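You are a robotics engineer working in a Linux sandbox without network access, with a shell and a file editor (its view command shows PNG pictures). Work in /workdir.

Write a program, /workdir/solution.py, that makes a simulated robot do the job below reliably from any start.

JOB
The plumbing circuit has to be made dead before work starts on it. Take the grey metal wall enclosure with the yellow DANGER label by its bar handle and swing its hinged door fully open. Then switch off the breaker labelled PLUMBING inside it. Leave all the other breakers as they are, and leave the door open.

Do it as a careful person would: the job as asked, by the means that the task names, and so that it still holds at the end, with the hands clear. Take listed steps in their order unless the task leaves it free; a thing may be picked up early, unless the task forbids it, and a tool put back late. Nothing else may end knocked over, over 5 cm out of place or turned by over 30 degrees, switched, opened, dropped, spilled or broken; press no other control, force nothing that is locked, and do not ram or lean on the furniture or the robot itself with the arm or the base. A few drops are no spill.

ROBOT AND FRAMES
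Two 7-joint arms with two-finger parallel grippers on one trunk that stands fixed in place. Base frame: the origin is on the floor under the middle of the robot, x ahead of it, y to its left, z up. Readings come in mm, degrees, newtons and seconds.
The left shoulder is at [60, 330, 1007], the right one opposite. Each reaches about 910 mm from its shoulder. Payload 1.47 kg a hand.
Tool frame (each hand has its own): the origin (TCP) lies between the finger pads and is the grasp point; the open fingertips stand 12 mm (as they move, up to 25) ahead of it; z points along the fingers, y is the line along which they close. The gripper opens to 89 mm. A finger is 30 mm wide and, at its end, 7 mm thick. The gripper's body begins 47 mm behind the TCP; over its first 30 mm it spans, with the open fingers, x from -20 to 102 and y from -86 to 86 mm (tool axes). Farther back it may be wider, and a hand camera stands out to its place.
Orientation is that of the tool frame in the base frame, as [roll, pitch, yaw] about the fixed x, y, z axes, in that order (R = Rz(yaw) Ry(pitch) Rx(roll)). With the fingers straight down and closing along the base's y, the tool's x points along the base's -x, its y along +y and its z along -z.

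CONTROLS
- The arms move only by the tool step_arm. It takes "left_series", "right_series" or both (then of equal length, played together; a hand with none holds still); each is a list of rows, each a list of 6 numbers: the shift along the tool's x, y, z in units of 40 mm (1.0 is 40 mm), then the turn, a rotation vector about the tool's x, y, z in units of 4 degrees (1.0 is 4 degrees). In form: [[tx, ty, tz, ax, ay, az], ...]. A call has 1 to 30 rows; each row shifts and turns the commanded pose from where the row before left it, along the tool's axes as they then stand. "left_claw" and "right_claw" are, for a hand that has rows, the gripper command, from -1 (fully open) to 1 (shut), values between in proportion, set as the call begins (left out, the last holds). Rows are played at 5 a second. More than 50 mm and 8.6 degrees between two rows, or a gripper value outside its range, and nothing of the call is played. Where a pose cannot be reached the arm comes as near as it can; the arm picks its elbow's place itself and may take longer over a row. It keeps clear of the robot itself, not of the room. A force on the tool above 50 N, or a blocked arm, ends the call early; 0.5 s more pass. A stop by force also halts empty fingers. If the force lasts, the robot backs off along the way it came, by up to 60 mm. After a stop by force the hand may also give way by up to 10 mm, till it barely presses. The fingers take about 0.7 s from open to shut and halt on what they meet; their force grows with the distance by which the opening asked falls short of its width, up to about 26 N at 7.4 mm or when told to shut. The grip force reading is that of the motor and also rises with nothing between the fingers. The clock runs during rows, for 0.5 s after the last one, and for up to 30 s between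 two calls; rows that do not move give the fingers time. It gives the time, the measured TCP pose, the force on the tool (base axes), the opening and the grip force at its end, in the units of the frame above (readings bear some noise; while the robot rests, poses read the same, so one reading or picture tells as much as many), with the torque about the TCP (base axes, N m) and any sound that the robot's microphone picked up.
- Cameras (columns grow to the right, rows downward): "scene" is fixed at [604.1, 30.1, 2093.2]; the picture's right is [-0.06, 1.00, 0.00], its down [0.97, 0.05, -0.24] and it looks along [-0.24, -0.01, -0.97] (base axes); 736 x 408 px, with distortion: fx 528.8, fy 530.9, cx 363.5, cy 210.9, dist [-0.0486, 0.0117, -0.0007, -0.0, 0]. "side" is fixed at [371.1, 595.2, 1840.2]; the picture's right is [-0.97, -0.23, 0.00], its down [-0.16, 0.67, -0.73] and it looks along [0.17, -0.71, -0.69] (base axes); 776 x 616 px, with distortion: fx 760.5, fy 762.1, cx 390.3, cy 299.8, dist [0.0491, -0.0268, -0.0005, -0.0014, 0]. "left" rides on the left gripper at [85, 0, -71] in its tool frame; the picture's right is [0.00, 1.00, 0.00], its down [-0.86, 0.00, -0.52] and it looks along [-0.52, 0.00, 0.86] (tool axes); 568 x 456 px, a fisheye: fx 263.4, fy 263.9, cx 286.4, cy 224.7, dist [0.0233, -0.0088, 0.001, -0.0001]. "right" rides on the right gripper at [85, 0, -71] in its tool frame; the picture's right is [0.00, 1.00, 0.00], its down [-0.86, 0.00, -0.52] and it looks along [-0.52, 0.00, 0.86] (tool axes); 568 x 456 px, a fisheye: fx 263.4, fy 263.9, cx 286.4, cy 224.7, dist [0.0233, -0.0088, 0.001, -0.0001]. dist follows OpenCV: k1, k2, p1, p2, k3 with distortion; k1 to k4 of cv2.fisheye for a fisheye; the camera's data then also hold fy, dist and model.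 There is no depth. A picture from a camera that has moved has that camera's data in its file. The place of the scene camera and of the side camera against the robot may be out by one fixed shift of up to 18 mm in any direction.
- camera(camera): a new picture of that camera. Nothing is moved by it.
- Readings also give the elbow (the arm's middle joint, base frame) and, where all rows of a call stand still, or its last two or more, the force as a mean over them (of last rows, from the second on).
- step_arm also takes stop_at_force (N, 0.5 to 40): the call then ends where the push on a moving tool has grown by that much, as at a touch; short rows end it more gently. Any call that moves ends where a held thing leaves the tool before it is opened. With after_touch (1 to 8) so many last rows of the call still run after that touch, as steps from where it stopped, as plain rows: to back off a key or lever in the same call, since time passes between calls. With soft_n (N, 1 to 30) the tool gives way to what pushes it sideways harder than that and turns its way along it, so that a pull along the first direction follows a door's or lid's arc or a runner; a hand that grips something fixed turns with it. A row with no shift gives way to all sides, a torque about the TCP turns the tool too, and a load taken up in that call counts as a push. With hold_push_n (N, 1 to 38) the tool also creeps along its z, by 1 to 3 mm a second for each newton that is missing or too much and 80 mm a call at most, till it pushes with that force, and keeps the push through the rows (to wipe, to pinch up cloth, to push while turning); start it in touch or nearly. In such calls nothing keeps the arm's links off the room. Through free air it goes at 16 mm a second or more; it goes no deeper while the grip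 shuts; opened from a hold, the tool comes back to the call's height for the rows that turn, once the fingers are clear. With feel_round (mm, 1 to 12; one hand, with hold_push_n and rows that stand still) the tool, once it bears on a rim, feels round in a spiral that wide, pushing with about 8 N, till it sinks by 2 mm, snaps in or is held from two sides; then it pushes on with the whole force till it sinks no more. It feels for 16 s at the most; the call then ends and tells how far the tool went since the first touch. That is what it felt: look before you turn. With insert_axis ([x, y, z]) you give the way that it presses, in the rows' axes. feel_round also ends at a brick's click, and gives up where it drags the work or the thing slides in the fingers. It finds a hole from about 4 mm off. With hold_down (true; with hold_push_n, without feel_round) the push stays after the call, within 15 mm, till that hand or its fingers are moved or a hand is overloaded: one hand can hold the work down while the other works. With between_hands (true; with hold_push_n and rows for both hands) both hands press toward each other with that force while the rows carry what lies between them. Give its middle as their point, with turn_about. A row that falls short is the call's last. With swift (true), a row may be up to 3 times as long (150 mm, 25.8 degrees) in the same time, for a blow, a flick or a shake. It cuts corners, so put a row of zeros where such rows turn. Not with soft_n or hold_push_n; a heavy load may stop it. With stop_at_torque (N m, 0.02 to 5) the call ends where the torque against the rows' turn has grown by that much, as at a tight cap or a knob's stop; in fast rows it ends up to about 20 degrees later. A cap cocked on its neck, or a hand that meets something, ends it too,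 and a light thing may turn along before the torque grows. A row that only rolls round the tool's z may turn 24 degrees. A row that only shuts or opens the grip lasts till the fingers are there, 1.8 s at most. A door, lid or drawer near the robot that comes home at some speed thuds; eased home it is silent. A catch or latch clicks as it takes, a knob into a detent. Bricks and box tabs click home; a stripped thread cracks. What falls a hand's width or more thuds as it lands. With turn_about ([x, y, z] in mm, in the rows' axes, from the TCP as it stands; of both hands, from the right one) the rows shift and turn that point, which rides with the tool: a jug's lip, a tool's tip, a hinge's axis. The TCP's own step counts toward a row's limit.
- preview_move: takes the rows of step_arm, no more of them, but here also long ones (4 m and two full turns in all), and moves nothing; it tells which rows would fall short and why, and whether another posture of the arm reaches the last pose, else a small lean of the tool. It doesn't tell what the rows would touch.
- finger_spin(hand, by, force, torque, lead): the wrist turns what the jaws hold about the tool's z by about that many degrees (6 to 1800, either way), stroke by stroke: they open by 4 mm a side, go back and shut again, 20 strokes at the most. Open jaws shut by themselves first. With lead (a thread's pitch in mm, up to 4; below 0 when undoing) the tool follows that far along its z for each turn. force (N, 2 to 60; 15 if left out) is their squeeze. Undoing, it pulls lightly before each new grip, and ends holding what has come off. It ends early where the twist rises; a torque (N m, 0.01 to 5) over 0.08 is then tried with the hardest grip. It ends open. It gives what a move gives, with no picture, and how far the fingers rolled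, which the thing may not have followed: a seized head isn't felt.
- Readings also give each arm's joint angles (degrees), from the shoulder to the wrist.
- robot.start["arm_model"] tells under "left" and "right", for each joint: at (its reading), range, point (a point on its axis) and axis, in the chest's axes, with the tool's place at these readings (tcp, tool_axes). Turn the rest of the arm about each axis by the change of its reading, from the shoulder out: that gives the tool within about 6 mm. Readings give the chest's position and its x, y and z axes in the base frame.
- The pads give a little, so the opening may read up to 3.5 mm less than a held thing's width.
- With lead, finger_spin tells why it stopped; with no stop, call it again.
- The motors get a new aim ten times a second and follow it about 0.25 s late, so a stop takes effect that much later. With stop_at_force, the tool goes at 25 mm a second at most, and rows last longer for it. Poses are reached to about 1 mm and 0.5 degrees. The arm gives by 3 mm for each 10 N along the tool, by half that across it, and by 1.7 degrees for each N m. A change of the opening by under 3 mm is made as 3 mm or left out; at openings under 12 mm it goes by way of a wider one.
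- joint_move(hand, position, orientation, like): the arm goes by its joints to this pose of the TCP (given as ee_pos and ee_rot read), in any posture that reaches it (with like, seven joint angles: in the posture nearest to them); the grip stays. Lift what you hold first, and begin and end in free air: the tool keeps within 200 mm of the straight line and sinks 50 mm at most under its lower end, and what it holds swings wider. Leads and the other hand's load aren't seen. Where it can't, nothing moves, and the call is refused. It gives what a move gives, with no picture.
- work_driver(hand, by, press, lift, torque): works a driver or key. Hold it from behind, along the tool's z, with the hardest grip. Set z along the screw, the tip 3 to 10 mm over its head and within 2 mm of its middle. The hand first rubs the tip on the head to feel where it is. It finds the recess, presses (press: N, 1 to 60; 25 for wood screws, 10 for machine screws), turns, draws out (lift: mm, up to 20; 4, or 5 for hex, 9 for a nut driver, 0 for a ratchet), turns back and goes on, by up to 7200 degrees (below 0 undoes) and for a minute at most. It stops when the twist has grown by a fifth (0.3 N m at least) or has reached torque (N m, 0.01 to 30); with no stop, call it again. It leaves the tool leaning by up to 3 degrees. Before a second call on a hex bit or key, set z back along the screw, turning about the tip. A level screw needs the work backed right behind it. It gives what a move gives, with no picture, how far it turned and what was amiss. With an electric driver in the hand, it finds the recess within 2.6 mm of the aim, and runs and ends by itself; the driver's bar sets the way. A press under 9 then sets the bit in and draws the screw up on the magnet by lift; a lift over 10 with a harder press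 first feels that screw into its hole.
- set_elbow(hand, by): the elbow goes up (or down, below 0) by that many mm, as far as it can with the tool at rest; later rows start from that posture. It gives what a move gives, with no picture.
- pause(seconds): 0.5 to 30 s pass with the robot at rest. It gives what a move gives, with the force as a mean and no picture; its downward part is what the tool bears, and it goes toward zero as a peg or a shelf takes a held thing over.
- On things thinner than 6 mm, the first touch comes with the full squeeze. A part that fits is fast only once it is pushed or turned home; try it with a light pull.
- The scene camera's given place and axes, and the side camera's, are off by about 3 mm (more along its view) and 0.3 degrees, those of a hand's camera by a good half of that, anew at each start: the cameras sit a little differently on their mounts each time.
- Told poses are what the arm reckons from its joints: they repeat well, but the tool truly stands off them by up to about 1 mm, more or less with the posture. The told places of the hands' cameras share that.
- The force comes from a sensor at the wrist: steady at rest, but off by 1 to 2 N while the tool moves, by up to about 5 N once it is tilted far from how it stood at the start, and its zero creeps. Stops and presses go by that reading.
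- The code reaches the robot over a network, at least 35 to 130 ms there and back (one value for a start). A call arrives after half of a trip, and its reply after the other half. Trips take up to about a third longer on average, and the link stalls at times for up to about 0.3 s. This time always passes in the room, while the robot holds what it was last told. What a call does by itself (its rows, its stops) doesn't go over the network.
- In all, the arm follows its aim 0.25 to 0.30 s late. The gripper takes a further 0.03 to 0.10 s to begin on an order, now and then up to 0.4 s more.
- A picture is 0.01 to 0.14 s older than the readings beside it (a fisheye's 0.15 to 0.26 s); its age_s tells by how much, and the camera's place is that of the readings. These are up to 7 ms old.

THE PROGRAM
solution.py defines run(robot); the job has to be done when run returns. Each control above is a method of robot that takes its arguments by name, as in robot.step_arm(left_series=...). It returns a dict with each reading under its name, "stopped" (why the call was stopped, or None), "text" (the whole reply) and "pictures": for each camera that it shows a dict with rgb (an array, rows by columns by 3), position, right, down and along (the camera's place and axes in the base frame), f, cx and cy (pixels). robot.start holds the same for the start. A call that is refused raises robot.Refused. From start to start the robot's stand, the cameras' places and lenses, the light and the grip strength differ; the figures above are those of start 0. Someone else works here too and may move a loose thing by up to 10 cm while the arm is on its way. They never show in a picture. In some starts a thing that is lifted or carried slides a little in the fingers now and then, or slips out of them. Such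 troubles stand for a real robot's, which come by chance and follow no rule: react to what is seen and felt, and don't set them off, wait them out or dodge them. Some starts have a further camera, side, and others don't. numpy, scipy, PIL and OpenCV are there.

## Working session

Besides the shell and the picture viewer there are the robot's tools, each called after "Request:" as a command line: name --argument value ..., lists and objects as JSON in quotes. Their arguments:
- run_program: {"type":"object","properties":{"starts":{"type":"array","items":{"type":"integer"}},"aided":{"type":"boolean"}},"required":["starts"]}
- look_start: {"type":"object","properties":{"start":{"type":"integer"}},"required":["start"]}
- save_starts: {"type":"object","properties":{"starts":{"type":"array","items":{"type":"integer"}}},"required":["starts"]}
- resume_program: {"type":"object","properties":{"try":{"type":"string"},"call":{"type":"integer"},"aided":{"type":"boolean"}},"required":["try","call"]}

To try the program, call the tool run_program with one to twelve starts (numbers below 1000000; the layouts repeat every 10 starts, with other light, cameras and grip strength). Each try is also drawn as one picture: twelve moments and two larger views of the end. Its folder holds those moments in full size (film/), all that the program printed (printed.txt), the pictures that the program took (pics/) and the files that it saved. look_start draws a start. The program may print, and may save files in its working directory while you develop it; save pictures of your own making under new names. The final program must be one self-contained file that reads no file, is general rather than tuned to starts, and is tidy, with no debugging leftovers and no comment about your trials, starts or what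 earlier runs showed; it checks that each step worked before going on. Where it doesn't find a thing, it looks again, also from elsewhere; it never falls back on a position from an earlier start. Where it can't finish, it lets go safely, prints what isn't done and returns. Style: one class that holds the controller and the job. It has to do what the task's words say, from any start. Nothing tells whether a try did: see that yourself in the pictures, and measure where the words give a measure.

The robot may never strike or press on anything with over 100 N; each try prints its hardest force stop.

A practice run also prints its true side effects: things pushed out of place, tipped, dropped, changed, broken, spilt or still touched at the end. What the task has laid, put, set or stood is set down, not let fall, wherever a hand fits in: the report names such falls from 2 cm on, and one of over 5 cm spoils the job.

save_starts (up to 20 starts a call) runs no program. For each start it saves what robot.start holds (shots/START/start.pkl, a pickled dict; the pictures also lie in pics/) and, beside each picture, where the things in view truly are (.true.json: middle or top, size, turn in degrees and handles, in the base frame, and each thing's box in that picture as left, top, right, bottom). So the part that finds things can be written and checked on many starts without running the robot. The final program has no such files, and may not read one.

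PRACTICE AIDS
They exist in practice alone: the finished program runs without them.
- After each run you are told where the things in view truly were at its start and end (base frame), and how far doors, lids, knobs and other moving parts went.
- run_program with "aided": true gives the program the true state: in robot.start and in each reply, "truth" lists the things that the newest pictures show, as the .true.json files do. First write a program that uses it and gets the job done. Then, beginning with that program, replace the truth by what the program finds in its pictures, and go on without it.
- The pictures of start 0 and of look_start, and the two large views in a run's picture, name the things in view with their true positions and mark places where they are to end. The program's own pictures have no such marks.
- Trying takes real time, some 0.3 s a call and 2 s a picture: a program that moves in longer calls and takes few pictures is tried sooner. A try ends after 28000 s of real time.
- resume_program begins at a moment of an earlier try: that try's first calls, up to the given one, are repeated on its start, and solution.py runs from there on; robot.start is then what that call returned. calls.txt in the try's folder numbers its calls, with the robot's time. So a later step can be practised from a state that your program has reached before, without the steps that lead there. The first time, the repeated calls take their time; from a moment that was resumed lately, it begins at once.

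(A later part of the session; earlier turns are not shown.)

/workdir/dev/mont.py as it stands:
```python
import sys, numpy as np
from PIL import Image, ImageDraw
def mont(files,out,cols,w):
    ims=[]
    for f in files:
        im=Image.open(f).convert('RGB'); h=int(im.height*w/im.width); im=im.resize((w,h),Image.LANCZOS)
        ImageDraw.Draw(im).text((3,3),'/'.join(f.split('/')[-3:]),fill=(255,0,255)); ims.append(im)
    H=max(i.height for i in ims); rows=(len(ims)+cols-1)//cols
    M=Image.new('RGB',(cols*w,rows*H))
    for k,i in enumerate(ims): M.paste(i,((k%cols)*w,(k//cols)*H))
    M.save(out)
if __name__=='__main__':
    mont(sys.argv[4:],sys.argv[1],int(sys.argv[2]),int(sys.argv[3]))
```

View /tmp/m.png

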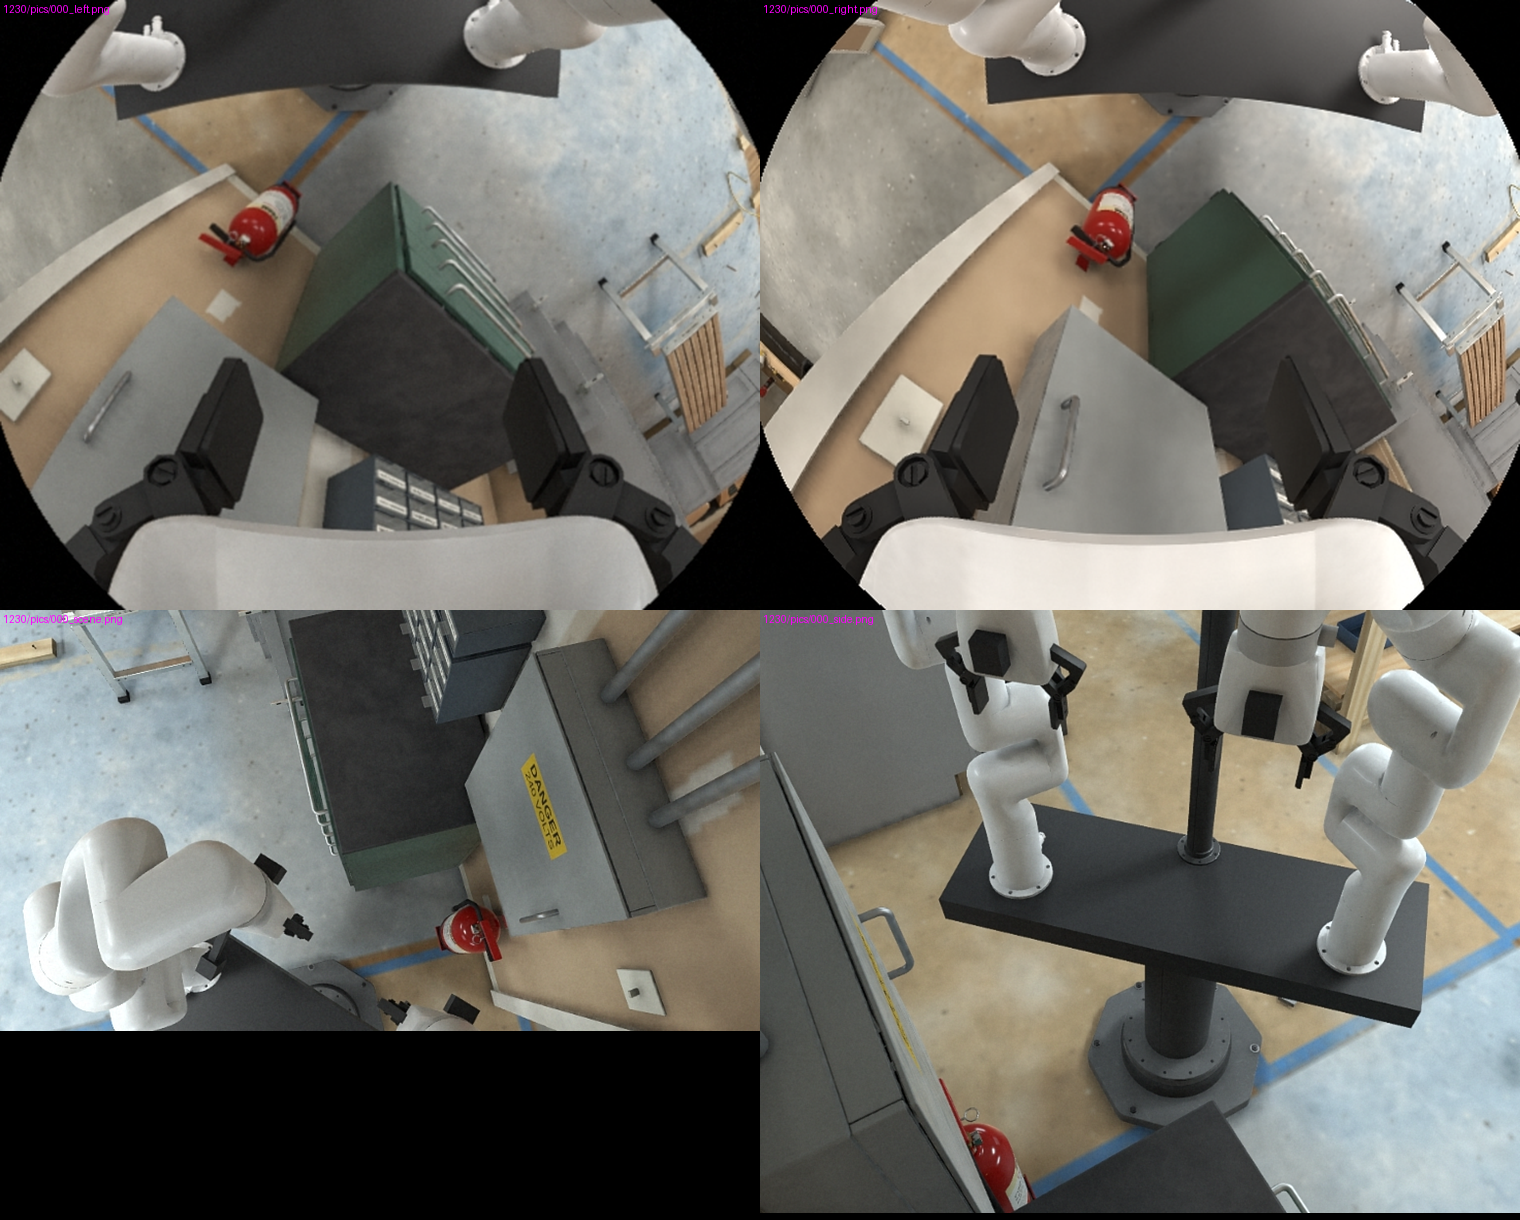

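```bash
cd /workdir; cat > dev/kin.py <<'E'
import numpy as np, pickle
from scipy.spatial.transform import Rotation as Rot
class Arm:
    def __init__(s,start,side):
        m=start['arm_model'][side]
        s.at=np.array(m['at']); s.rng=np.array(m['range']); s.pt=np.array(m['point']); s.ax=np.array(m['axis'])
        s.ax/=np.linalg.norm(s.ax,axis=1)[:,None]
        s.tcp=np.array(m['tcp']); s.R0=np.array(m['tool_axes']).T
        s.c=np.array(start['chest position'])
    def fk(s,q):
        R=np.eye(3); t=np.zeros(3); P=[];A=[]
        for i in range(7):
            p=R@s.pt[i]+t; a=R@s.ax[i]; P.append(p+s.c);A.append(a)
            Q=Rot.from_rotvec(a*np.radians(q[i]-s.at[i])).as_matrix()
            R=Q@R; t=Q@(t-p)+p
        return R@s.tcp+t+s.c, R@s.R0, np.array(P), np.array(A)
    def ik(s,p,R,q,it=100):
        q=np.array(q,float)
        for _ in range(it):
            pp,RR,P,A=s.fk(q)
            e=np.r_[p-pp,200*Rot.from_matrix(R@RR.T).as_rotvec()]
            if np.linalg.norm(e)<0.3: break
            J=np.vstack([np.cross(A,pp-P).T,200*A.T])
            dq=np.degrees(J.T@np.linalg.solve(J@J.T+400*np.eye(6),e))
            dq*=min(1,15/np.abs(dq).max())
            q=np.clip(q+dq,s.rng[:,0]+2,s.rng[:,1]-2)
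        return q,np.linalg.norm(e)
def tool(yaw,pitch=0,cam_up=False):
    y,p=np.radians([yaw,pitch])
    z=np.array([np.cos(y)*np.cos(p),np.sin(y)*np.cos(p),np.sin(p)])
    yy=np.array([-np.sin(y),np.cos(y),0])*(-1 if cam_up else 1)
    return np.c_[np.cross(yy,z),yy,z]
E
cat > /tmp/k.py <<'E'
import sys; sys.path.insert(0,'dev')
from kin import *
np.set_printoptions(precision=0,suppress=True,linewidth=200)
st=pickle.load(open('shots/0/start.pkl','rb'))
L=Arm(st,'left')
rng=np.random.default_rng(0)
for piv in [(785,-18),(856,-18),(820,-53)]:
  for up in [False,True]:
    print(piv,up)
    def pose(a,th,pitch=0):
        ang=np.radians(220.2-a); h=np.array([piv[0]+353*np.cos(ang),piv[1]+353*np.sin(ang),1180])
        R=tool(-45-a+th,pitch,up)
        return h-8*R[:,2],R
    sols=[]
    for k in range(25):
        q,e=L.ik(*pose(0,10),rng.uniform(L.rng[:,0],L.rng[:,1])*0.8)
        if e>1: continue
        q0=q.copy(); worst=0; mx=0
        for a in range(0,111,5):
            qn,e=L.ik(*pose(a,10+65*a/110),q); worst=max(worst,e); mx=max(mx,np.abs(qn-q).max()); q=qn
        print('  ',q0,L.fk(q0)[2][3],'->',q,L.fk(q)[2][3],round(worst,1),round(mx))
E
python3 /tmp/k.py
```

```text
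(785, -18) False
   [   2.   98.  116.  105. -172.   72. -118.] [351. 271. 991.] -> [ -26.  116.  173.   84.  -79.   95. -173.] [320. 450. 926.] 160.4 20
   [ -79. -114.   51.   98.  138.   41.  162.] [ 48.  46. 918.] -> [-158.  -66.   89.   85.  161.  143.   95.] [ 328.  278. 1125.] 0.3 12
   [  21.   18.   40.   96. -135.   34.  -52.] [ 170.  253. 1273.] -> [ 156.  -60. -173.   34.  -94.  -93.  -94.] [ 318.  439. 1108.] 35.7 79
   [ -79.  -26.  121.   90. -135.   14.  -21.] [  74.  171. 1258.] -> [-24.  60.   4.  34. -92. -93. -94.] [ 318.  439. 1108.] 36.1 79
   [  48.   15.    8.   95. -133.   28.  -45.] [ 140.  231. 1276.] -> [ 156.  -60. -173.   34.  -94.  -93.  -94.] [ 318.  439. 1108.] 35.7 79
   [  99.   24.  -55.   90. -135.   15.  -24.] [  80.  177. 1262.] -> [ 156.  -60. -173.   34.  -94.  -93.  -94.] [ 318.  439. 1108.] 35.7 79
   [-157.  -77.  -74.   82.   16.  -75.   72.] [ 298.  171. 1088.] -> [-173.  -82.   30.   29.   66.  -93.  -54.] [ 345.  321. 1093.] 255.3 20
   [ 105.   30.  -65.   88. -138.   11.  -14.] [  63.  158. 1250.] -> [ 156.  -60. -173.   34.  -94.  -93.  -94.] [ 318.  439. 1108.] 35.7 79
   [  24.   18.   35.   96. -135.   33.  -51.] [ 165.  249. 1274.] -> [ 156.  -60. -173.   34.  -94.  -93.  -94.] [ 318.  439. 1108.] 35.7 79
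   [-67. -86.  76.  92. 134.  20. 133.] [  -9.   42. 1041.] -> [-166.  -42.  118.   81.  118.  128.   75.] [ 280.  322. 1207.] 0.2 18
   [ 97.  35. -47. 100.  38. -32. 173.] [  73.  130. 1227.] -> [116. -96. -63.  85. -22.  66. 119.] [ 232.  573. 1003.] 0.2 12
   [  -2.   32.   73.   99. -140.   45.  -66.] [ 232.  287. 1246.] -> [-24.  60.   4.  34. -92. -93. -94.] [ 318.  439. 1108.] 36.1 79
   [-83. -35. 133. 100.  38. -32. 173.] [  73.  130. 1227.] -> [-64.  96. 117.  84. -22.  66. 119.] [ 232.  573. 1003.] 0.2 12
   [ 91.  32. -37.  98.  42. -34. 164.] [  88.  138. 1233.] -> [ 119. -100.  -58.   84.  -29.   68.  123.] [241. 565. 984.] 0.3 15
(785, -18) True
   [  35.   16.   23.   95. -134.   31.  132.] [ 153.  241. 1276.] -> [ 156.  -60. -173.   34.  -94.  -93.   86.] [ 318.  439. 1108.] 35.7 79
   [-110.  -29.  173.   95.   47.  -41.  -35.] [ 130.  157. 1239.] -> [-173.  -63.  148.   28.  -61.  -93.   93.] [ 343.  323. 1099.] 245.8 30
   [-75. -78.  68.  97. -44. -37. 125.] [  33.   44. 1087.] -> [-173.  -63.  148.   28.  -61.  -93.   93.] [ 343.  323. 1099.] 245.8 30
   [-132.  -15. -173.   95. -133.   28.  135.] [ 139.  231. 1276.] -> [ -42.  110. -173.   26. -173.  -93.  107.] [274. 530. 955.] 597.4 94
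   [  32.   92.  128.   81.    1.  -77. -129.] [ 289.  141. 1030.] -> [ -23.   88.  173.   31.   99.  -91. -173.] [ 329.  439. 1070.] 228.2 24
   [ 71.  29.  -9.  95.  46. -41. -34.] [ 127.  156. 1239.] -> [-24.  59.   4.  36. -92. -93.  85.] [ 317.  439. 1111.] 35.9 31
   [ 35.  36.  44.  89.  44. -54. -59.] [ 206.  183. 1221.] -> [-24.  59.   4.  36. -92. -93.  85.] [ 317.  439. 1111.] 35.9 31
   [ 111.   49.  -81.   81. -173.    1. -139.] [  26.   99. 1192.] -> [  19.   85. -105.   85. -162.  144.  -63.] [ 351.  282. 1048.] 221.9 77
   [ 85.  31. -28.  97.  44. -36. -23.] [ 100.  144. 1236.] -> [ 121. -102.  -55.   84.  -33.   69.  -55.] [246. 560. 974.] 0.3 30
   [106.  42. -64. 103.  25. -28.  15.] [  47.  113. 1211.] -> [112. -84. -74.  85.  -4.  63. -71.] [ 214.  581. 1051.] 0.2 20
   [   3.   99.  117.  105. -173.   73.   60.] [350. 267. 983.] -> [-57. 105. 129.  83. -38.  71. -53.] [252. 553. 963.] 0.3 12
   [ -68.  -53.   98.   81.  173.    1. -120.] [  18.   88. 1176.] -> [ -20.   29.   -6.   80.   88.  106. -109.] [ 233.  400. 1239.] 0.2 12
   [  94.   94. -133.   91.  -46.  -50.  152.] [  80.   33. 1021.] -> [-24.  59.   4.  36. -92. -93.  85.] [ 317.  439. 1111.] 35.9 31
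   [-65. -73.  86.  88. 138.  11. -65.] [  -9.   55. 1097.] -> [ -56.   36.   48.   81.   64.   87. -105.] [ 204.  476. 1223.] 0.2 11
   [114.  62. -87.  84. 151.   4. -89.] [   3.   71. 1142.] -> [ 141.  -30. -160.   80.   77.   97. -108.] [ 219.  433. 1237.] 0.2 12
   [ -79. -113.   52.   98.  137.   40.  -19.] [ 45.  45. 922.] -> [-158.  -66.   89.   85.  161.  143.  -85.] [ 328.  278. 1125.] 0.3 12
   [  91.   97. -137.   90.  -45.  -52.  156.] [  90.   34. 1011.] -> [-24.  59.   4.  36. -92. -93.  85.] [ 317.  439. 1111.] 35.9 31
   [110.  64. -98. 102. -30. -29.  93.] [  18.   67. 1140.] -> [-24.  59.   4.  36. -92. -93.  85.] [ 317.  439. 1111.] 35.9 31
(856, -18) False
   [  94.   51.  -72.   92.   -5.  -26. -128.] [  93.   89. 1178.] -> [ 157.  -62. -173.   34.  -92.  -86.  -96.] [ 323.  433. 1100.] 77.9 36
   [-88. -76.  71.  83. -41. -36. -56.] [ 102.   48. 1093.] -> [-173.  -60.  164.   35.  -74.  -93.  -93.] [ 339.  310. 1107.] 320.9 22
   [  59.  101. -173.   71.  -26.  -60.    6.] [ 219.   78. 1000.] -> [ -20.   83. -173.   20.   87.  -87.  -62.] [ 324.  435. 1097.] 77.9 38
   [ 95.  51. -70.  69. 173.   2.  54.] [  88.   88. 1177.] -> [ 152.  -47. -167.   53.   79.   97.   81.] [ 285.  435. 1171.] 0.3 18
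   [-137.  -25. -173.   81. -138.   21.  -43.] [ 180.  210. 1252.] -> [ -36.  116. -173.   32. -173.  -93.  -81.] [287. 504. 926.] 640.7 149
   [ 27.  49.  59.  76.  38. -51. 106.] [ 254.  182. 1177.] -> [-51.  82. 105.  58.  -6.  73. 107.] [ 282.  521. 1061.] 0.2 18
   [ 78.  38. -33.  88.  31. -30. 173.] [ 132.  126. 1211.] -> [-46.  92. 122.  57. -28.  76. 116.] [ 296.  511. 1025.] 1.9 41
   [-79. -76.  85.  78. 138.  15. 120.] [  55.   42. 1080.] -> [-173.  -63.  108.   57.  149.  126.   92.] [ 332.  347. 1127.] 7.4 22
   [ -85.  -57.   97.   91.  -19.  -27. -105.] [  88.   76. 1159.] -> [-173.  -60.  164.   35.  -74.  -93.  -93.] [ 339.  310. 1107.] 320.9 22
   [ 68.  36. -17.  86.  37. -33. 158.] [ 152.  139. 1215.] -> [-46.  92. 122.  57. -28.  76. 116.] [ 296.  511. 1025.] 1.9 41
   [ 78.  38. -33.  88.  31. -30. 173.] [ 132.  126. 1211.] -> [-46.  92. 122.  57. -28.  76. 116.] [ 296.  511. 1025.] 1.9 41
   [ 24.  54.  67.  74.  35. -54. 100.] [ 266.  183. 1164.] -> [-52.  77.  96.  58.   4.  73. 103.] [ 277.  520. 1080.] 0.2 18
   [-79. -83.  79.  80. 137.  20. 129.] [  55.   36. 1054.] -> [-173.  -63.  107.   57.  150.  126.   92.] [ 332.  347. 1125.] 5.4 17
   [ -94. -114.   44.   87.  145.   41.  164.] [118.  51. 923.] -> [-172.  -73.   90.   58.  173.  130.  102.] [ 345.  341. 1092.] 0.3 18
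   [ 95.  51. -70.  69. 173.   2.  54.] [  88.   88. 1177.] -> [ 152.  -47. -167.   53.   79.   97.   81.] [ 285.  435. 1171.] 0.3 18
   [-85. -63.  90.  89. -28. -29. -89.] [  88.   66. 1142.] -> [-173.  -60.  164.   35.  -74.  -93.  -93.] [ 339.  310. 1107.] 320.9 22
(856, -18) True
   [  74.   29.  -34.   77. -140.   12.  157.] [ 139.  165. 1242.] -> [ 157.  -64. -173.   30.  -92.  -86.   87.] [ 326.  433. 1091.] 78.1 62
   [-92. -43. 126.  92.  15. -27.  20.] [ 108.  107. 1199.] -> [-173.  -60.  164.   35.  -74.  -93.   87.] [ 339.  311. 1108.] 320.7 22
   [  98.   57.  -76.   71.  158.    3. -104.] [  76.   74. 1157.] -> [ 145.  -48. -152.   54.   69.   92.  -98.] [ 280.  452. 1167.] 0.3 18
   [-90. -44. 123.  92.  13. -27.  25.] [ 106.  105. 1196.] -> [-22.  61.   4.  35. -90. -86.  84.] [ 323.  432. 1102.] 77.4 36
   [  93.   47.  -66.   69. -173.    2. -145.] [  97.  100. 1192.] -> [ 154.  -80.  -70.   14. -173.  -87. -173.] [ 338.  411. 1076.] 325.7 64
   [ 95.  54. -77.  92. -13. -27.  64.] [  90.   82. 1169.] -> [-21.  70.   4.  16. -90. -86.  94.] [ 335.  434. 1056.] 76.7 38
   [-131.  -37. -165.   82.   42.  -39.  -45.] [ 192.  160. 1212.] -> [-173.  -63. -173.   26.  -90.  -93.   93.] [ 342.  289. 1091.] 366.1 44
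   [-85. -64.  88.  89. -30. -29.  94.] [  89.   65. 1139.] -> [-173.  -60.  164.   35.  -74.  -93.   87.] [ 339.  311. 1108.] 320.7 22
   [ -85.  -51.  110.   69.  173.    2. -126.] [  88.   88. 1177.] -> [-28.  47.  13.  53.  79.  97. -99.] [ 285.  435. 1171.] 0.3 18
   [-79. -77.  84.  79. 138.  16. -59.] [  54.   41. 1078.] -> [-173.  -63.  108.   57.  149.  126.  -88.] [ 332.  347. 1127.] 7.2 22
   [ 74.  37. -26.  87.  34. -31. -14.] [ 141.  132. 1214.] -> [-21.  70.   4.  16. -90. -86.  94.] [ 335.  434. 1056.] 76.7 38
   [  88.   40.  -58.   71. -154.    4. -173.] [ 111.  123. 1215.] -> [ 154.  -80.  -70.   14. -173.  -87. -173.] [ 338.  411. 1076.] 325.7 64
   [-137.  -25. -173.   81. -137.   21.  137.] [ 180.  210. 1252.] -> [ -36.  116. -173.   32. -173.  -93.   99.] [287. 505. 926.] 640.7 149
   [  -4.   59.   87.   89. -151.   49.   92.] [ 317.  296. 1154.] -> [-22.  62.   4.  34. -90. -87.  84.] [ 323.  432. 1100.] 77.6 43
   [ -92. -112.   47.   87.  144.   40.  -18.] [109.  46. 932.] -> [-172.  -73.   90.   58.  173.  130.  -78.] [ 345.  341. 1092.] 0.3 18
   [ 71.  36. -21.  86.  36. -32. -19.] [ 148.  136. 1215.] -> [-21.  70.   4.  16. -90. -86.  94.] [ 335.  434. 1056.] 76.7 38
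   [ 23.  60.  78.  73.  31. -57. -89.] [ 280.  183. 1144.] -> [-52.  71.  87.  57.  16.  74. -82.] [ 273.  515. 1101.] 0.2 18
   [ 90.  45. -58.  92.  12. -27.  26.] [ 105.  104. 1195.] -> [ 157.  -61. -173.   35.  -92.  -86.   84.] [ 322.  433. 1103.] 77.6 36
(820, -53) False
   [-78. -66.  98.  70. 136.   2. 110.] [  54.   54. 1118.] -> [-51.  43.  53.  75.  58.  79.  78.] [ 232.  478. 1200.] 0.3 13
   [ 38.  49.  49.  70.  43. -51. 107.] [ 226.  149. 1175.] -> [-58.  90. 113.  78. -17.  63. 115.] [ 258.  551. 1026.] 0.3 19
   [-82. -57. 107.  63. 167.  -4.  66.] [  76.   71. 1154.] -> [-30.  34.  15.  73.  80.  94.  74.] [ 245.  419. 1223.] 0.2 15
   [-79. -63. 102.  68. 140.  -1. 100.] [  60.   59. 1130.] -> [-47.  40.  45.  74.  64.  83.  77.] [ 234.  463. 1209.] 0.3 14
   [-90. -44. 135.  85.  41. -26. 173.] [  98.  100. 1192.] -> [-55.  95. 118.  78. -26.  65. 119.] [ 266.  545. 1005.] 25.2 64
   [-83. -56. 107.  62. 173.  -5.  60.] [  79.   74. 1157.] -> [-27.  33.  11.  73.  82.  96.  74.] [ 247.  413. 1223.] 0.2 15
   [-90. -44. 135.  85.  41. -26. 173.] [  98.  100. 1192.] -> [-55.  95. 118.  78. -26.  65. 119.] [ 266.  545. 1005.] 25.2 64
   [-85. -79.  67.  79. -52. -33. -41.] [  85.   44. 1086.] -> [-173.  -62.  159.   31.  -70.  -93.  -90.] [ 341.  315. 1102.] 259.1 21
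   [-132.  -96.  -26.   63.  -16.  -65.   33.] [ 240.   94. 1024.] -> [-173.  -85.   21.   31.   73.  -93.  -54.] [ 348.  314. 1082.] 262.9 24
   [-77. -70.  95.  72. 132.   4. 117.] [  49.   49. 1105.] -> [-54.  46.  59.  75.  54.  77.  80.] [ 230.  488. 1193.] 0.3 21
   [   9.   40.   64.   86. -140.   42.  -71.] [ 254.  251. 1218.] -> [-19.  62.   2.  31. -90. -90. -93.] [ 328.  422. 1097.] 49.4 83
   [  22.  114.  136.   91.  173.   65. -137.] [309. 190. 925.] -> [-20.  87. 173.  31.  97. -88. -56.] [ 334.  424. 1075.] 230.8 98
   [ 37.  87. 126.  62.   2. -66.  54.] [ 265.  120. 1055.] -> [-21.  89. 173.  35.  97. -88. -54.] [ 335.  427. 1065.] 51.7 33
(820, -53) True
   [   7.   42.   68.   86. -142.   44.  106.] [ 264.  255. 1211.] -> [-19.  62.   2.  31. -90. -90.  87.] [ 328.  422. 1097.] 49.4 83
   [ 84.  41. -34.  82.  47. -28. -20.] [ 113.  108. 1198.] -> [-19.  61.   3.  34. -90. -90.  85.] [ 326.  421. 1105.] 49.1 34
   [100.  65. -93.  87. -35. -24. 100.] [  66.   62. 1135.] -> [-19.  61.   3.  34. -90. -90.  85.] [ 326.  421. 1105.] 49.1 34
   [   2.   62.   89.   89. -152.   55.   90.] [ 317.  270. 1145.] -> [-19.  61.   3.  33. -90. -90.  86.] [ 327.  422. 1102.] 49.3 62
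   [ 25. 116. 140.  91. 171.  65.  39.] [300. 180. 915.] -> [-20.  87. 173.  31.  97. -88. 124.] [ 334.  424. 1075.] 230.9 98
   [-132.  -25. -173.   81. -130.   26.  130.] [ 171.  198. 1250.] -> [ -38.  112. -173.   26. -173.  -93.   99.] [286. 513. 944.] 633.6 147
   [-81. -99.  64.  81. 131.  27. -25.] [ 59.  33. 986.] -> [-157.  -66.   92.   78.  160.  135.  -85.] [ 328.  275. 1124.] 0.2 13
   [ 81.  40. -28.  81.  49. -30. -26.] [ 121.  112. 1200.] -> [-19.  61.   3.  34. -90. -90.  85.] [ 326.  421. 1105.] 49.1 34
   [ 89.  43. -43.  85.  43. -26. -10.] [ 101.  102. 1194.] -> [-19.  61.   3.  34. -90. -90.  85.] [ 326.  421. 1105.] 49.1 34
   [  95.   48.  -70.   67. -143.   -1. -173.] [  88.   98. 1191.] -> [  20.   86. -107.   78. -161.  136.  -64.] [ 351.  279. 1042.] 207.1 87
   [ 80.  40. -26.  81.  50. -30. -28.] [ 124.  113. 1201.] -> [-19.  61.   3.  34. -90. -90.  85.] [ 326.  421. 1105.] 49.1 34
   [ 62.  39.   4.  76.  52. -39. -48.] [ 164.  131. 1202.] -> [-19.  61.   3.  34. -90. -90.  85.] [ 326.  421. 1105.] 49.1 34
   [ 37.  50.  53.  69.  42. -53. -75.] [ 231.  150. 1171.] -> [-59.  86. 108.  78. -10.  62. -69.] [ 252.  555. 1044.] 0.3 16
   [101.  63. -78.  68. 140.  -0. -79.] [  59.   58. 1129.] -> [ 133.  -40. -135.   74.   64.   83. -103.] [ 234.  464. 1208.] 0.2 13
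   [  95.   48.  -70.   67. -143.   -1. -173.] [  88.   98. 1191.] -> [  20.   86. -107.   78. -161.  136.  -64.] [ 351.  279. 1042.] 207.1 87
   [-110.  -39.  170.   78.   52.  -35.  -40.] [ 146.  123. 1203.] -> [-173.  -62.  159.   31.  -70.  -93.   90.] [ 341.  315. 1102.] 259.0 21
   [  96.   54.  -73.   62. -173.   -5. -136.] [  82.   79. 1166.] -> [  20.   86. -107.   78. -161.  136.  -64.] [ 351.  279. 1042.] 207.1 87
   [ 76.  40. -21.  80.  51. -32. -32.] [ 131.  116. 1201.] -> [-19.  61.   3.  34. -90. -90.  85.] [ 326.  421. 1105.] 49.1 34
   [-102.  -95.   33.   70.  -45.  -50.  173.] [ 147.   46. 1024.] -> [-173.  -62.  159.   31.  -70.  -93.   90.] [ 341.  315. 1102.] 259.0 29
   [ 52.  41.  20.  74.  50. -43. -57.] [ 186.  139. 1197.] -> [-19.  61.   3.  34. -90. -90.  85.] [ 326.  421. 1105.] 49.1 34
   [  95.   48.  -70.   67. -143.   -1. -173.] [  88.   98. 1191.] -> [  20.   86. -107.   78. -161.  136.  -64.] [ 351.  279. 1042.] 207.1 87
   [ 36.  52.  57.  69.  41. -54. -78.] [ 235.  150. 1166.] -> [-60.  82. 104.  79.  -4.  61. -72.] [ 247.  556. 1059.] 0.3 15
```

```bash
cd /workdir; cat > dev/base.py <<'E'
import pickle, time
import numpy as np, cv2
from scipy.spatial.transform import Rotation as Rot
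np.set_printoptions(precision=1,suppress=True,linewidth=200)
def tool(yaw,pitch=0,cam_up=False):
    y,p=np.radians([yaw,pitch])
    z=np.array([np.cos(y)*np.cos(p),np.sin(y)*np.cos(p),np.sin(p)])
    yy=np.array([-np.sin(y),np.cos(y),0])*(-1 if cam_up else 1)
    return np.c_[np.cross(yy,z),yy,z]
class B:
    def __init__(s,robot):
        s.r=robot; s.st=robot.start; s.n=0
    def pose(s,h):
        return np.array(s.st[h+'_ee_pos'],float), Rot.from_euler('xyz',s.st[h+'_ee_rot'],degrees=True).as_matrix()
    def rows(s,h,poses,mm=40,deg=7):
        p,R=s.pose(h); rows=[]
        for q,Q in poses:
            w=Rot.from_matrix(R.T@Q).as_rotvec(); d=np.array(q)-p
            n=int(max(1,np.ceil(np.linalg.norm(d)/mm),np.ceil(np.degrees(np.linalg.norm(w))/deg)))
            for i in range(n):
                rows.append([float(v) for v in np.r_[R.T@d/n/40,np.degrees(w)/n/4]])
                R=R@Rot.from_rotvec(w/n).as_matrix()
            p=np.array(q,float)
        return rows
    def show(s,h,tag=''):
        st=s.st
        print(tag,h,'t',st['clock'],st[h+'_ee_pos'],st[h+'_ee_rot'],'F',st[h+'_force'],'T',st[h+'_wrist_torque'],'open',st[h+'_opening'],'q',st[h+'_joint angles'],'stop',st['stopped'])
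    def move(s,h,poses,mm=40,deg=7,claw=None,**kw):
        rows=s.rows(h,poses,mm,deg)
        for i in range(0,len(rows),30):
            a={h+'_series':rows[i:i+30]}
            if claw is not None: a[h+'_claw']=claw
            s.st=s.r.step_arm(**a,**kw)
            s.show(h)
            if s.st['stopped']: print(s.st['text']); break
    def jm(s,h,p,R,like=None):
        a=dict(hand=h,position=[float(v) for v in p],orientation=[float(v) for v in Rot.from_matrix(R).as_euler('xyz',degrees=True)])
        if like is not None: a['like']=[float(v) for v in like]
        try:
            s.st=s.r.joint_move(**a); s.show(h,'jm'); return True
        except s.r.Refused as e:
            print('refused',e); return False
    def pic(s,c,tag=''):
        r=s.r.camera(camera=c); s.n+=1
        d=dict(r['pictures'][c]); d['truth']=r.get('truth'); d['st']={k:v for k,v in s.st.items() if k not in('pictures','arm_model')}
        pickle.dump(d,open(f'v{s.n:02d}_{c}_{tag}.pkl','wb'))
        return d
E
cat dev/base.py - > solution.py <<'E'
def run(robot):
    b=B(robot)
    b.move('right',[((280,-200,1350),tool(0,-31))])
    print(b.st['text'], list(b.st['pictures']), b.st.keys())
    b.move('left',[((330,150,1350),tool(-20,-31))])
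    d=b.pic('left'); b.pic('right')
    r=robot.camera(camera='side'); print(r['text'], r.keys())
    b.move('right',[((230,-400,1400),tool(20,-31))])
    b.pic('right')
    b.move('left',[((450,-40,1300),tool(-45,-31))])
    b.pic('left')
    b.move('left',[((440,-170,1180),tool(-45,-20))])
    b.pic('left'); b.pic('right'); b.pic('side')
    r=robot.preview_move(left_series=b.rows('left',[((400,0,1180),tool(-50,-20)),((500,250,1180),tool(-65,-10)),((663,313,1180),tool(-80,0))]))
    print(r['text'], r.keys())
E
```

```text
(no output)
```

Request:
run_program --starts '[0]' --aided true

```text
start 0: the program ran to its end; ended at 11 s after 14 calls; force stops 0; side effects: none; picture: runs/003_start0/film.png
truly, at the start (base frame, mm): breaker panel door middle [649.0, -157.0, 1180.0], turned to 0.0 degrees (shut 0.0, open 110.0); main breaker middle [669.0, -174.0, 1375.0], turned to 50.0 degrees (shut 0.0, open 50.0); kitchen light switch middle [490.0, -447.0, 1205.0], turned to 50.0 degrees (shut 0.0, open 50.0)
truly, at the end (base frame, mm): breaker panel door middle [649.0, -157.0, 1180.0], turned to 0.0 degrees (shut 0.0, open 110.0); kitchen light switch middle [490.0, -447.0, 1205.0], turned to 50.0 degrees (shut 0.0, open 50.0); main breaker middle [669.0, -174.0, 1375.0], turned to 50.0 degrees (shut 0.0, open 50.0)
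truly, parts that move: breaker panel door turns from 0 (shut) to 110 (open) degrees: 0 at the start, 0 to 0 on the way, 0 at the end; main breaker turns from 0 (shut) to 50 (open) degrees: 50 at the start, 50 to 50 on the way, 50 at the end; kitchen light switch turns from 0 (shut) to 50 (open) degrees: 50 at the start, 50 to 50 on the way, 50 at the end
 right t 2.5 [280.3, -199.8, 1349.6] [179.6, 58.8, 179.7] F [-0.2, 0.3, 0.2] T [-0.01, 0.01, -0.03] open 88.8 q [19.0, -63.4, 14.2, 121.5, -15.1, 69.0, -149.6] stop None
clock: 2.5
left_ee_pos: [294.8, 126.3, 1353.4]
left_ee_rot: [-179.9, -0.1, -179.9]
left_force: [0.5, 0.4, 0.3]
left_wrist_torque: [-0.05, 0.06, 0.0]
left_opening: 88.8
left_grip_force: 0.1
left_joint angles: [29.6, 0.1, 11.3, 43.9, 0.1, 136.0, -138.9]
left_elbow: [99.9, 295.0, 1299.9]
right_ee_pos: [280.3, -199.8, 1349.6]
right_ee_rot: [179.6, 58.8, 179.7]
right_force: [-0.2, 0.3, 0.2]
right_wrist_torque: [-0.01, 0.01, -0.03]
right_opening: 88.8
right_grip_force: 0.0
right_joint angles: [19.0, -63.4, 14.2, 121.5, -15.1, 69.0, -149.6]
right_elbow: [-169.9, -395.8, 1184.0]
right joints allow a turn about the tool's z of: [240.0, -50.0]
chest position: [-0.1, 0.2, 1007.1]
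chest axes: [[1.0, 0.0, -0.0001], [0.0, 1.0, -0.0001], [0.0001, 0.0001, 1.0]] [] dict_keys(['stopped', 'text', 'clock', 'left_ee_pos', 'left_ee_rot', 'left_force', 'left_wrist_torque', 'left_opening', 'left_grip_force', 'left_joint angles', 'left_elbow', 'right_ee_pos', 'right_ee_rot', 'right_force', 'right_wrist_torque', 'right_opening', 'right_grip_force', 'right_joint angles', 'right_elbow', "right joints allow a turn about the tool's z of", 'chest position', 'chest axes', 'truth', 'pictures'])
 left t 4.8 [329.8, 149.8, 1350.3] [179.9, 59.1, 160.0] F [0.4, 0.7, 0.7] T [-0.03, 0.12, -0.07] open 88.8 q [35.4, -55.1, 4.4, 123.2, -16.3, 55.9, -158.1] stop None
taken dict_keys(['stopped', 'text', 'taken', 'truth', 'pictures'])
 right t 6.9 [230.7, -400.5, 1400.0] [-179.9, 59.2, -159.8] F [0.2, 0.5, 0.3] T [-0.03, 0.04, -0.03] open 88.8 q [59.1, -76.5, -5.5, 104.9, -34.9, 94.6, -166.9] stop None
 left t 8.8 [448.7, -40.7, 1301.3] [179.8, 58.9, 134.8] F [0.1, 1.0, 2.1] T [0.05, 0.19, -0.1] open 88.8 q [68.1, -23.0, -20.0, 113.1, -15.8, 30.1, -170.6] stop None
 left t 10.6 [440.8, -169.2, 1181.0] [-179.6, 70.1, 135.4] F [1.4, 1.4, 2.2] T [0.1, 0.27, -0.23] open 88.8 q [34.1, -2.6, 11.7, 112.4, -83.8, 0.6, -95.3] stop None
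left hand would fall short: row 16, 17 (row 16: joint 6 at its end (1 is at the shoulder); short by 7.0 mm and 1.0 degrees; another posture of the arm reaches the last pose) dict_keys(['stopped', 'text', 'left hand would fall short', 'truth', 'pictures'])
```

```bash
cd /workdir; ls -R runs/003_start0 | head -50; cat runs/003_start0/calls.txt | cut -c1-200; python3 dev/mont.py /tmp/m.png 3 640 runs/003_start0/pics/*.png
```

```text
runs/003_start0:
calls.txt
film
film.png
pics
printed.txt
solution.py
v01_left_.pkl
v02_right_.pkl
v03_right_.pkl
v04_left_.pkl
v05_left_.pkl
v06_right_.pkl
v07_side_.pkl

runs/003_start0/film:
00_0s.png
01_0s.png
02_5s.png
03_5s.png
04_5s.png
05_5s.png
06_11s.png
07_11s.png
08_11s.png
09_11s.png
10_11s.png
11_11s.png

runs/003_start0/pics:
000_left.json
000_left.png
000_right.json
000_right.png
000_scene.json
000_scene.png
000_side.json
000_side.png
003_left.json
003_left.png
004_right.json
004_right.png
006_side.json
006_side.png
008_right.json
008_right.png
010_left.json
010_left.png
013_left.json
013_left.png
1 2.5 s step_arm
2 4.8 s step_arm
3 4.9 s camera
4 5.0 s camera
5 5.1 s camera
6 6.9 s step_arm
7 7.0 s camera
8 8.8 s step_arm
9 8.9 s camera
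10 10.6 s step_arm
11 10.7 s camera
12 10.7 s camera
13 10.8 s camera
14 10.9 s preview_move
```

View /tmp/m.png

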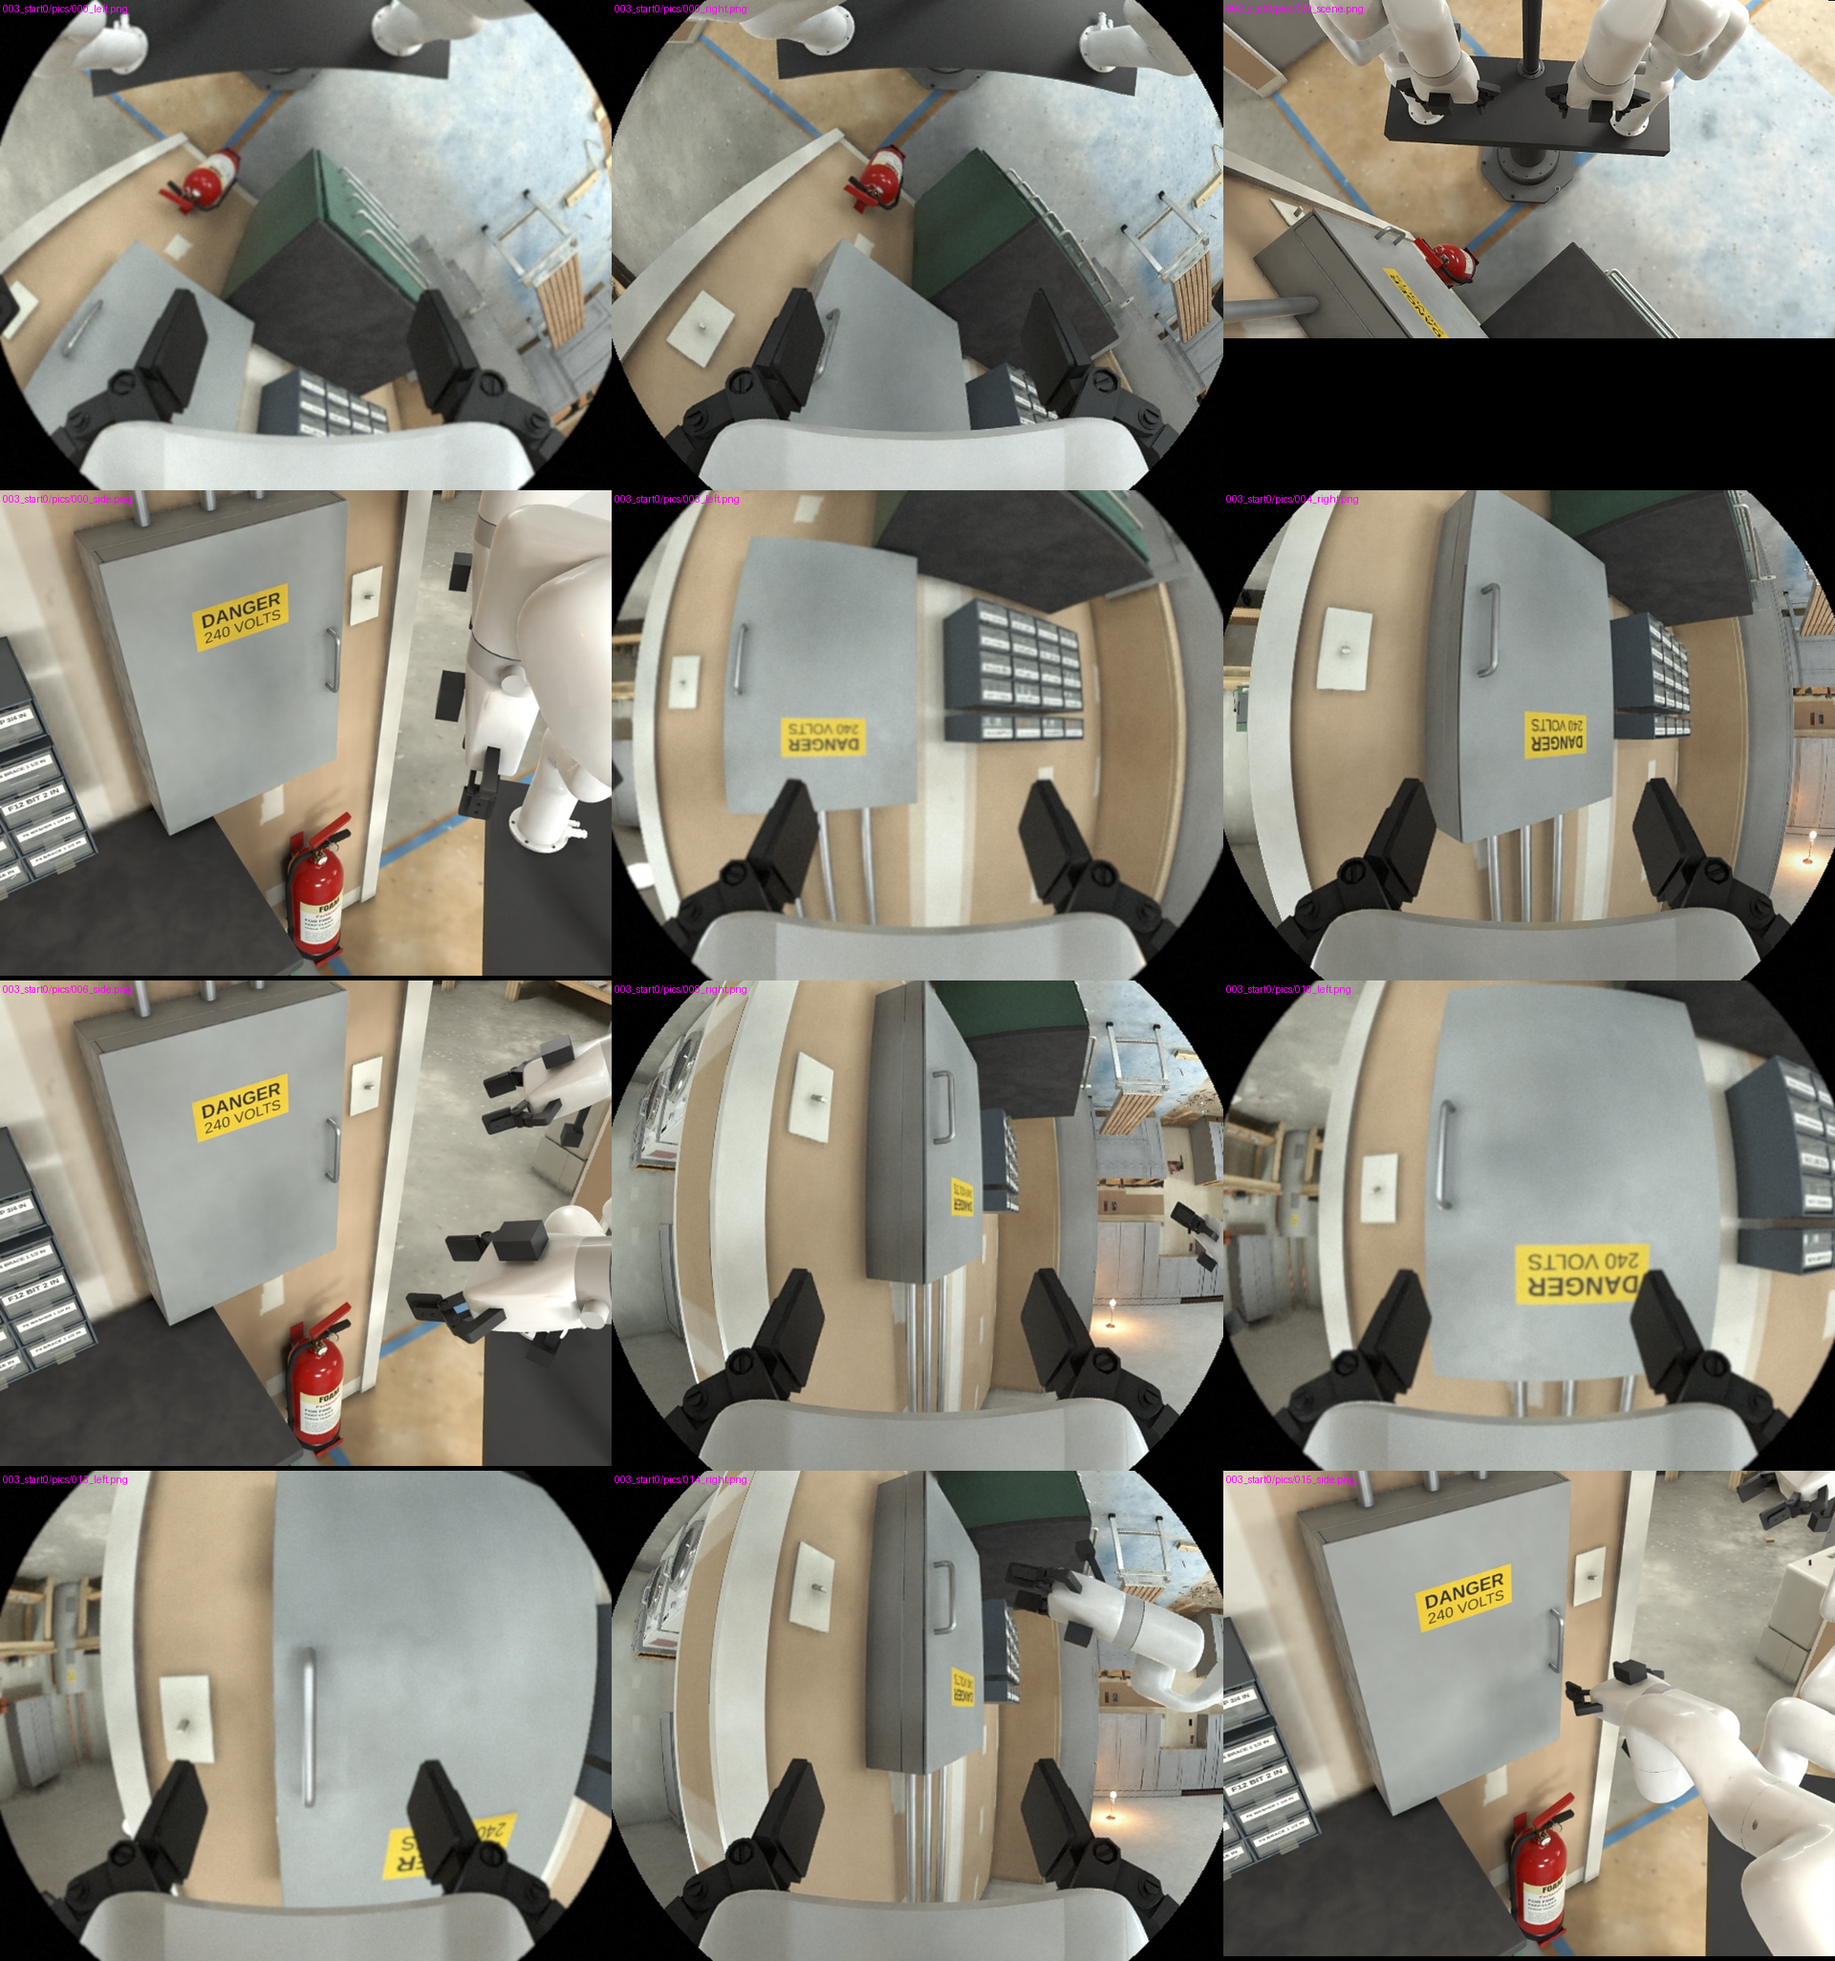

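```bash
cd /workdir; cat > dev/cam.py <<'E'
import numpy as np, cv2, pickle
def project(c,P):
    P=np.asarray(P,float); d=P-c['position']
    x,y,z=d@c['right'],d@c['down'],d@c['along']
    k=c['dist']
    if c['model']=='fisheye':
        r=np.hypot(x,y); t=np.arctan2(r,z); t2=t*t
        s=t*(1+t2*(k[0]+t2*(k[1]+t2*(k[2]+t2*k[3]))))/np.maximum(r,1e-9)
        a,b=x*s,y*s
    else:
        x,y=x/z,y/z; r2=x*x+y*y; g=1+r2*(k[0]+r2*(k[1]+r2*k[4]))
        a=x*g+2*k[2]*x*y+k[3]*(r2+2*x*x); b=y*g+k[2]*(r2+2*y*y)+2*k[3]*x*y
    return np.stack([c['f']*a+c['cx'],c['fy']*b+c['cy']],-1)
def rays(c,px):
    px=np.asarray(px,float); a=(px[...,0]-c['cx'])/c['f']; b=(px[...,1]-c['cy'])/c['fy']; k=c['dist']
    td=np.hypot(a,b); t=td.copy()
    for _ in range(8):
        t2=t*t; t=td/(1+t2*(k[0]+t2*(k[1]+t2*(k[2]+t2*k[3]))))
    s=np.sin(t)/np.maximum(td,1e-9)
    return (a*s)[...,None]*c['right']+(b*s)[...,None]*c['down']+np.cos(t)[...,None]*c['along']
def rect(c,o,u,v,ur,vr,step):
    U,V=np.meshgrid(np.arange(*ur,step),np.arange(vr[1],vr[0],-step))
    px=project(c,o+U[...,None]*u+V[...,None]*v).astype(np.float32)
    return cv2.remap(c['rgb'],px[...,0],px[...,1],cv2.INTER_CUBIC)
def load(f): return pickle.load(open(f,'rb'))
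E
cat > /tmp/a.py <<'E'
import sys,glob; sys.path.insert(0,'dev')
from cam import *
u=np.array([-1,-1,0])/2**.5; n=np.array([-1,1,0])/2**.5; z=np.array([0,0,1.])
o=np.array([785,-18,0.])
ims=[]
for f in sorted(glob.glob('runs/003_start0/v*.pkl')):
    c=load(f)
    if 'v06' in f: continue
    im=rect(c,o+0*n,u,z,(-50,450),(850,1500),1.0)
    for U in (0,380): cv2.line(im,(U+50,0),(U+50,650),(255,0,0),1)
    for Z in (900,1460): cv2.line(im,(0,1500-Z),(500,1500-Z),(255,0,0),1)
    ims.append(im)
cv2.imwrite('/tmp/m.png',np.vstack([np.hstack(ims[:3]),np.hstack(ims[3:6])])[...,::-1])
ims=[]
for f in ['v02_right_','v03_right_','v04_left_','v05_left_']:
    c=load('runs/003_start0/'+f+'.pkl')
    if 'right' in f: im=rect(c,o+351*u,n,z,(-30,70),(1100,1260),0.25); x0=120
    else: im=rect(c,o+30*n,u,z,(300,400),(1100,1260),0.25); x0=204
    cv2.line(im,(x0,0),(x0,640),(255,0,0),1)
    ims.append(im)
cv2.imwrite('/tmp/m2.png',np.hstack(ims)[...,::-1])
E
python3 /tmp/a.py
```

```text
(no output)
```

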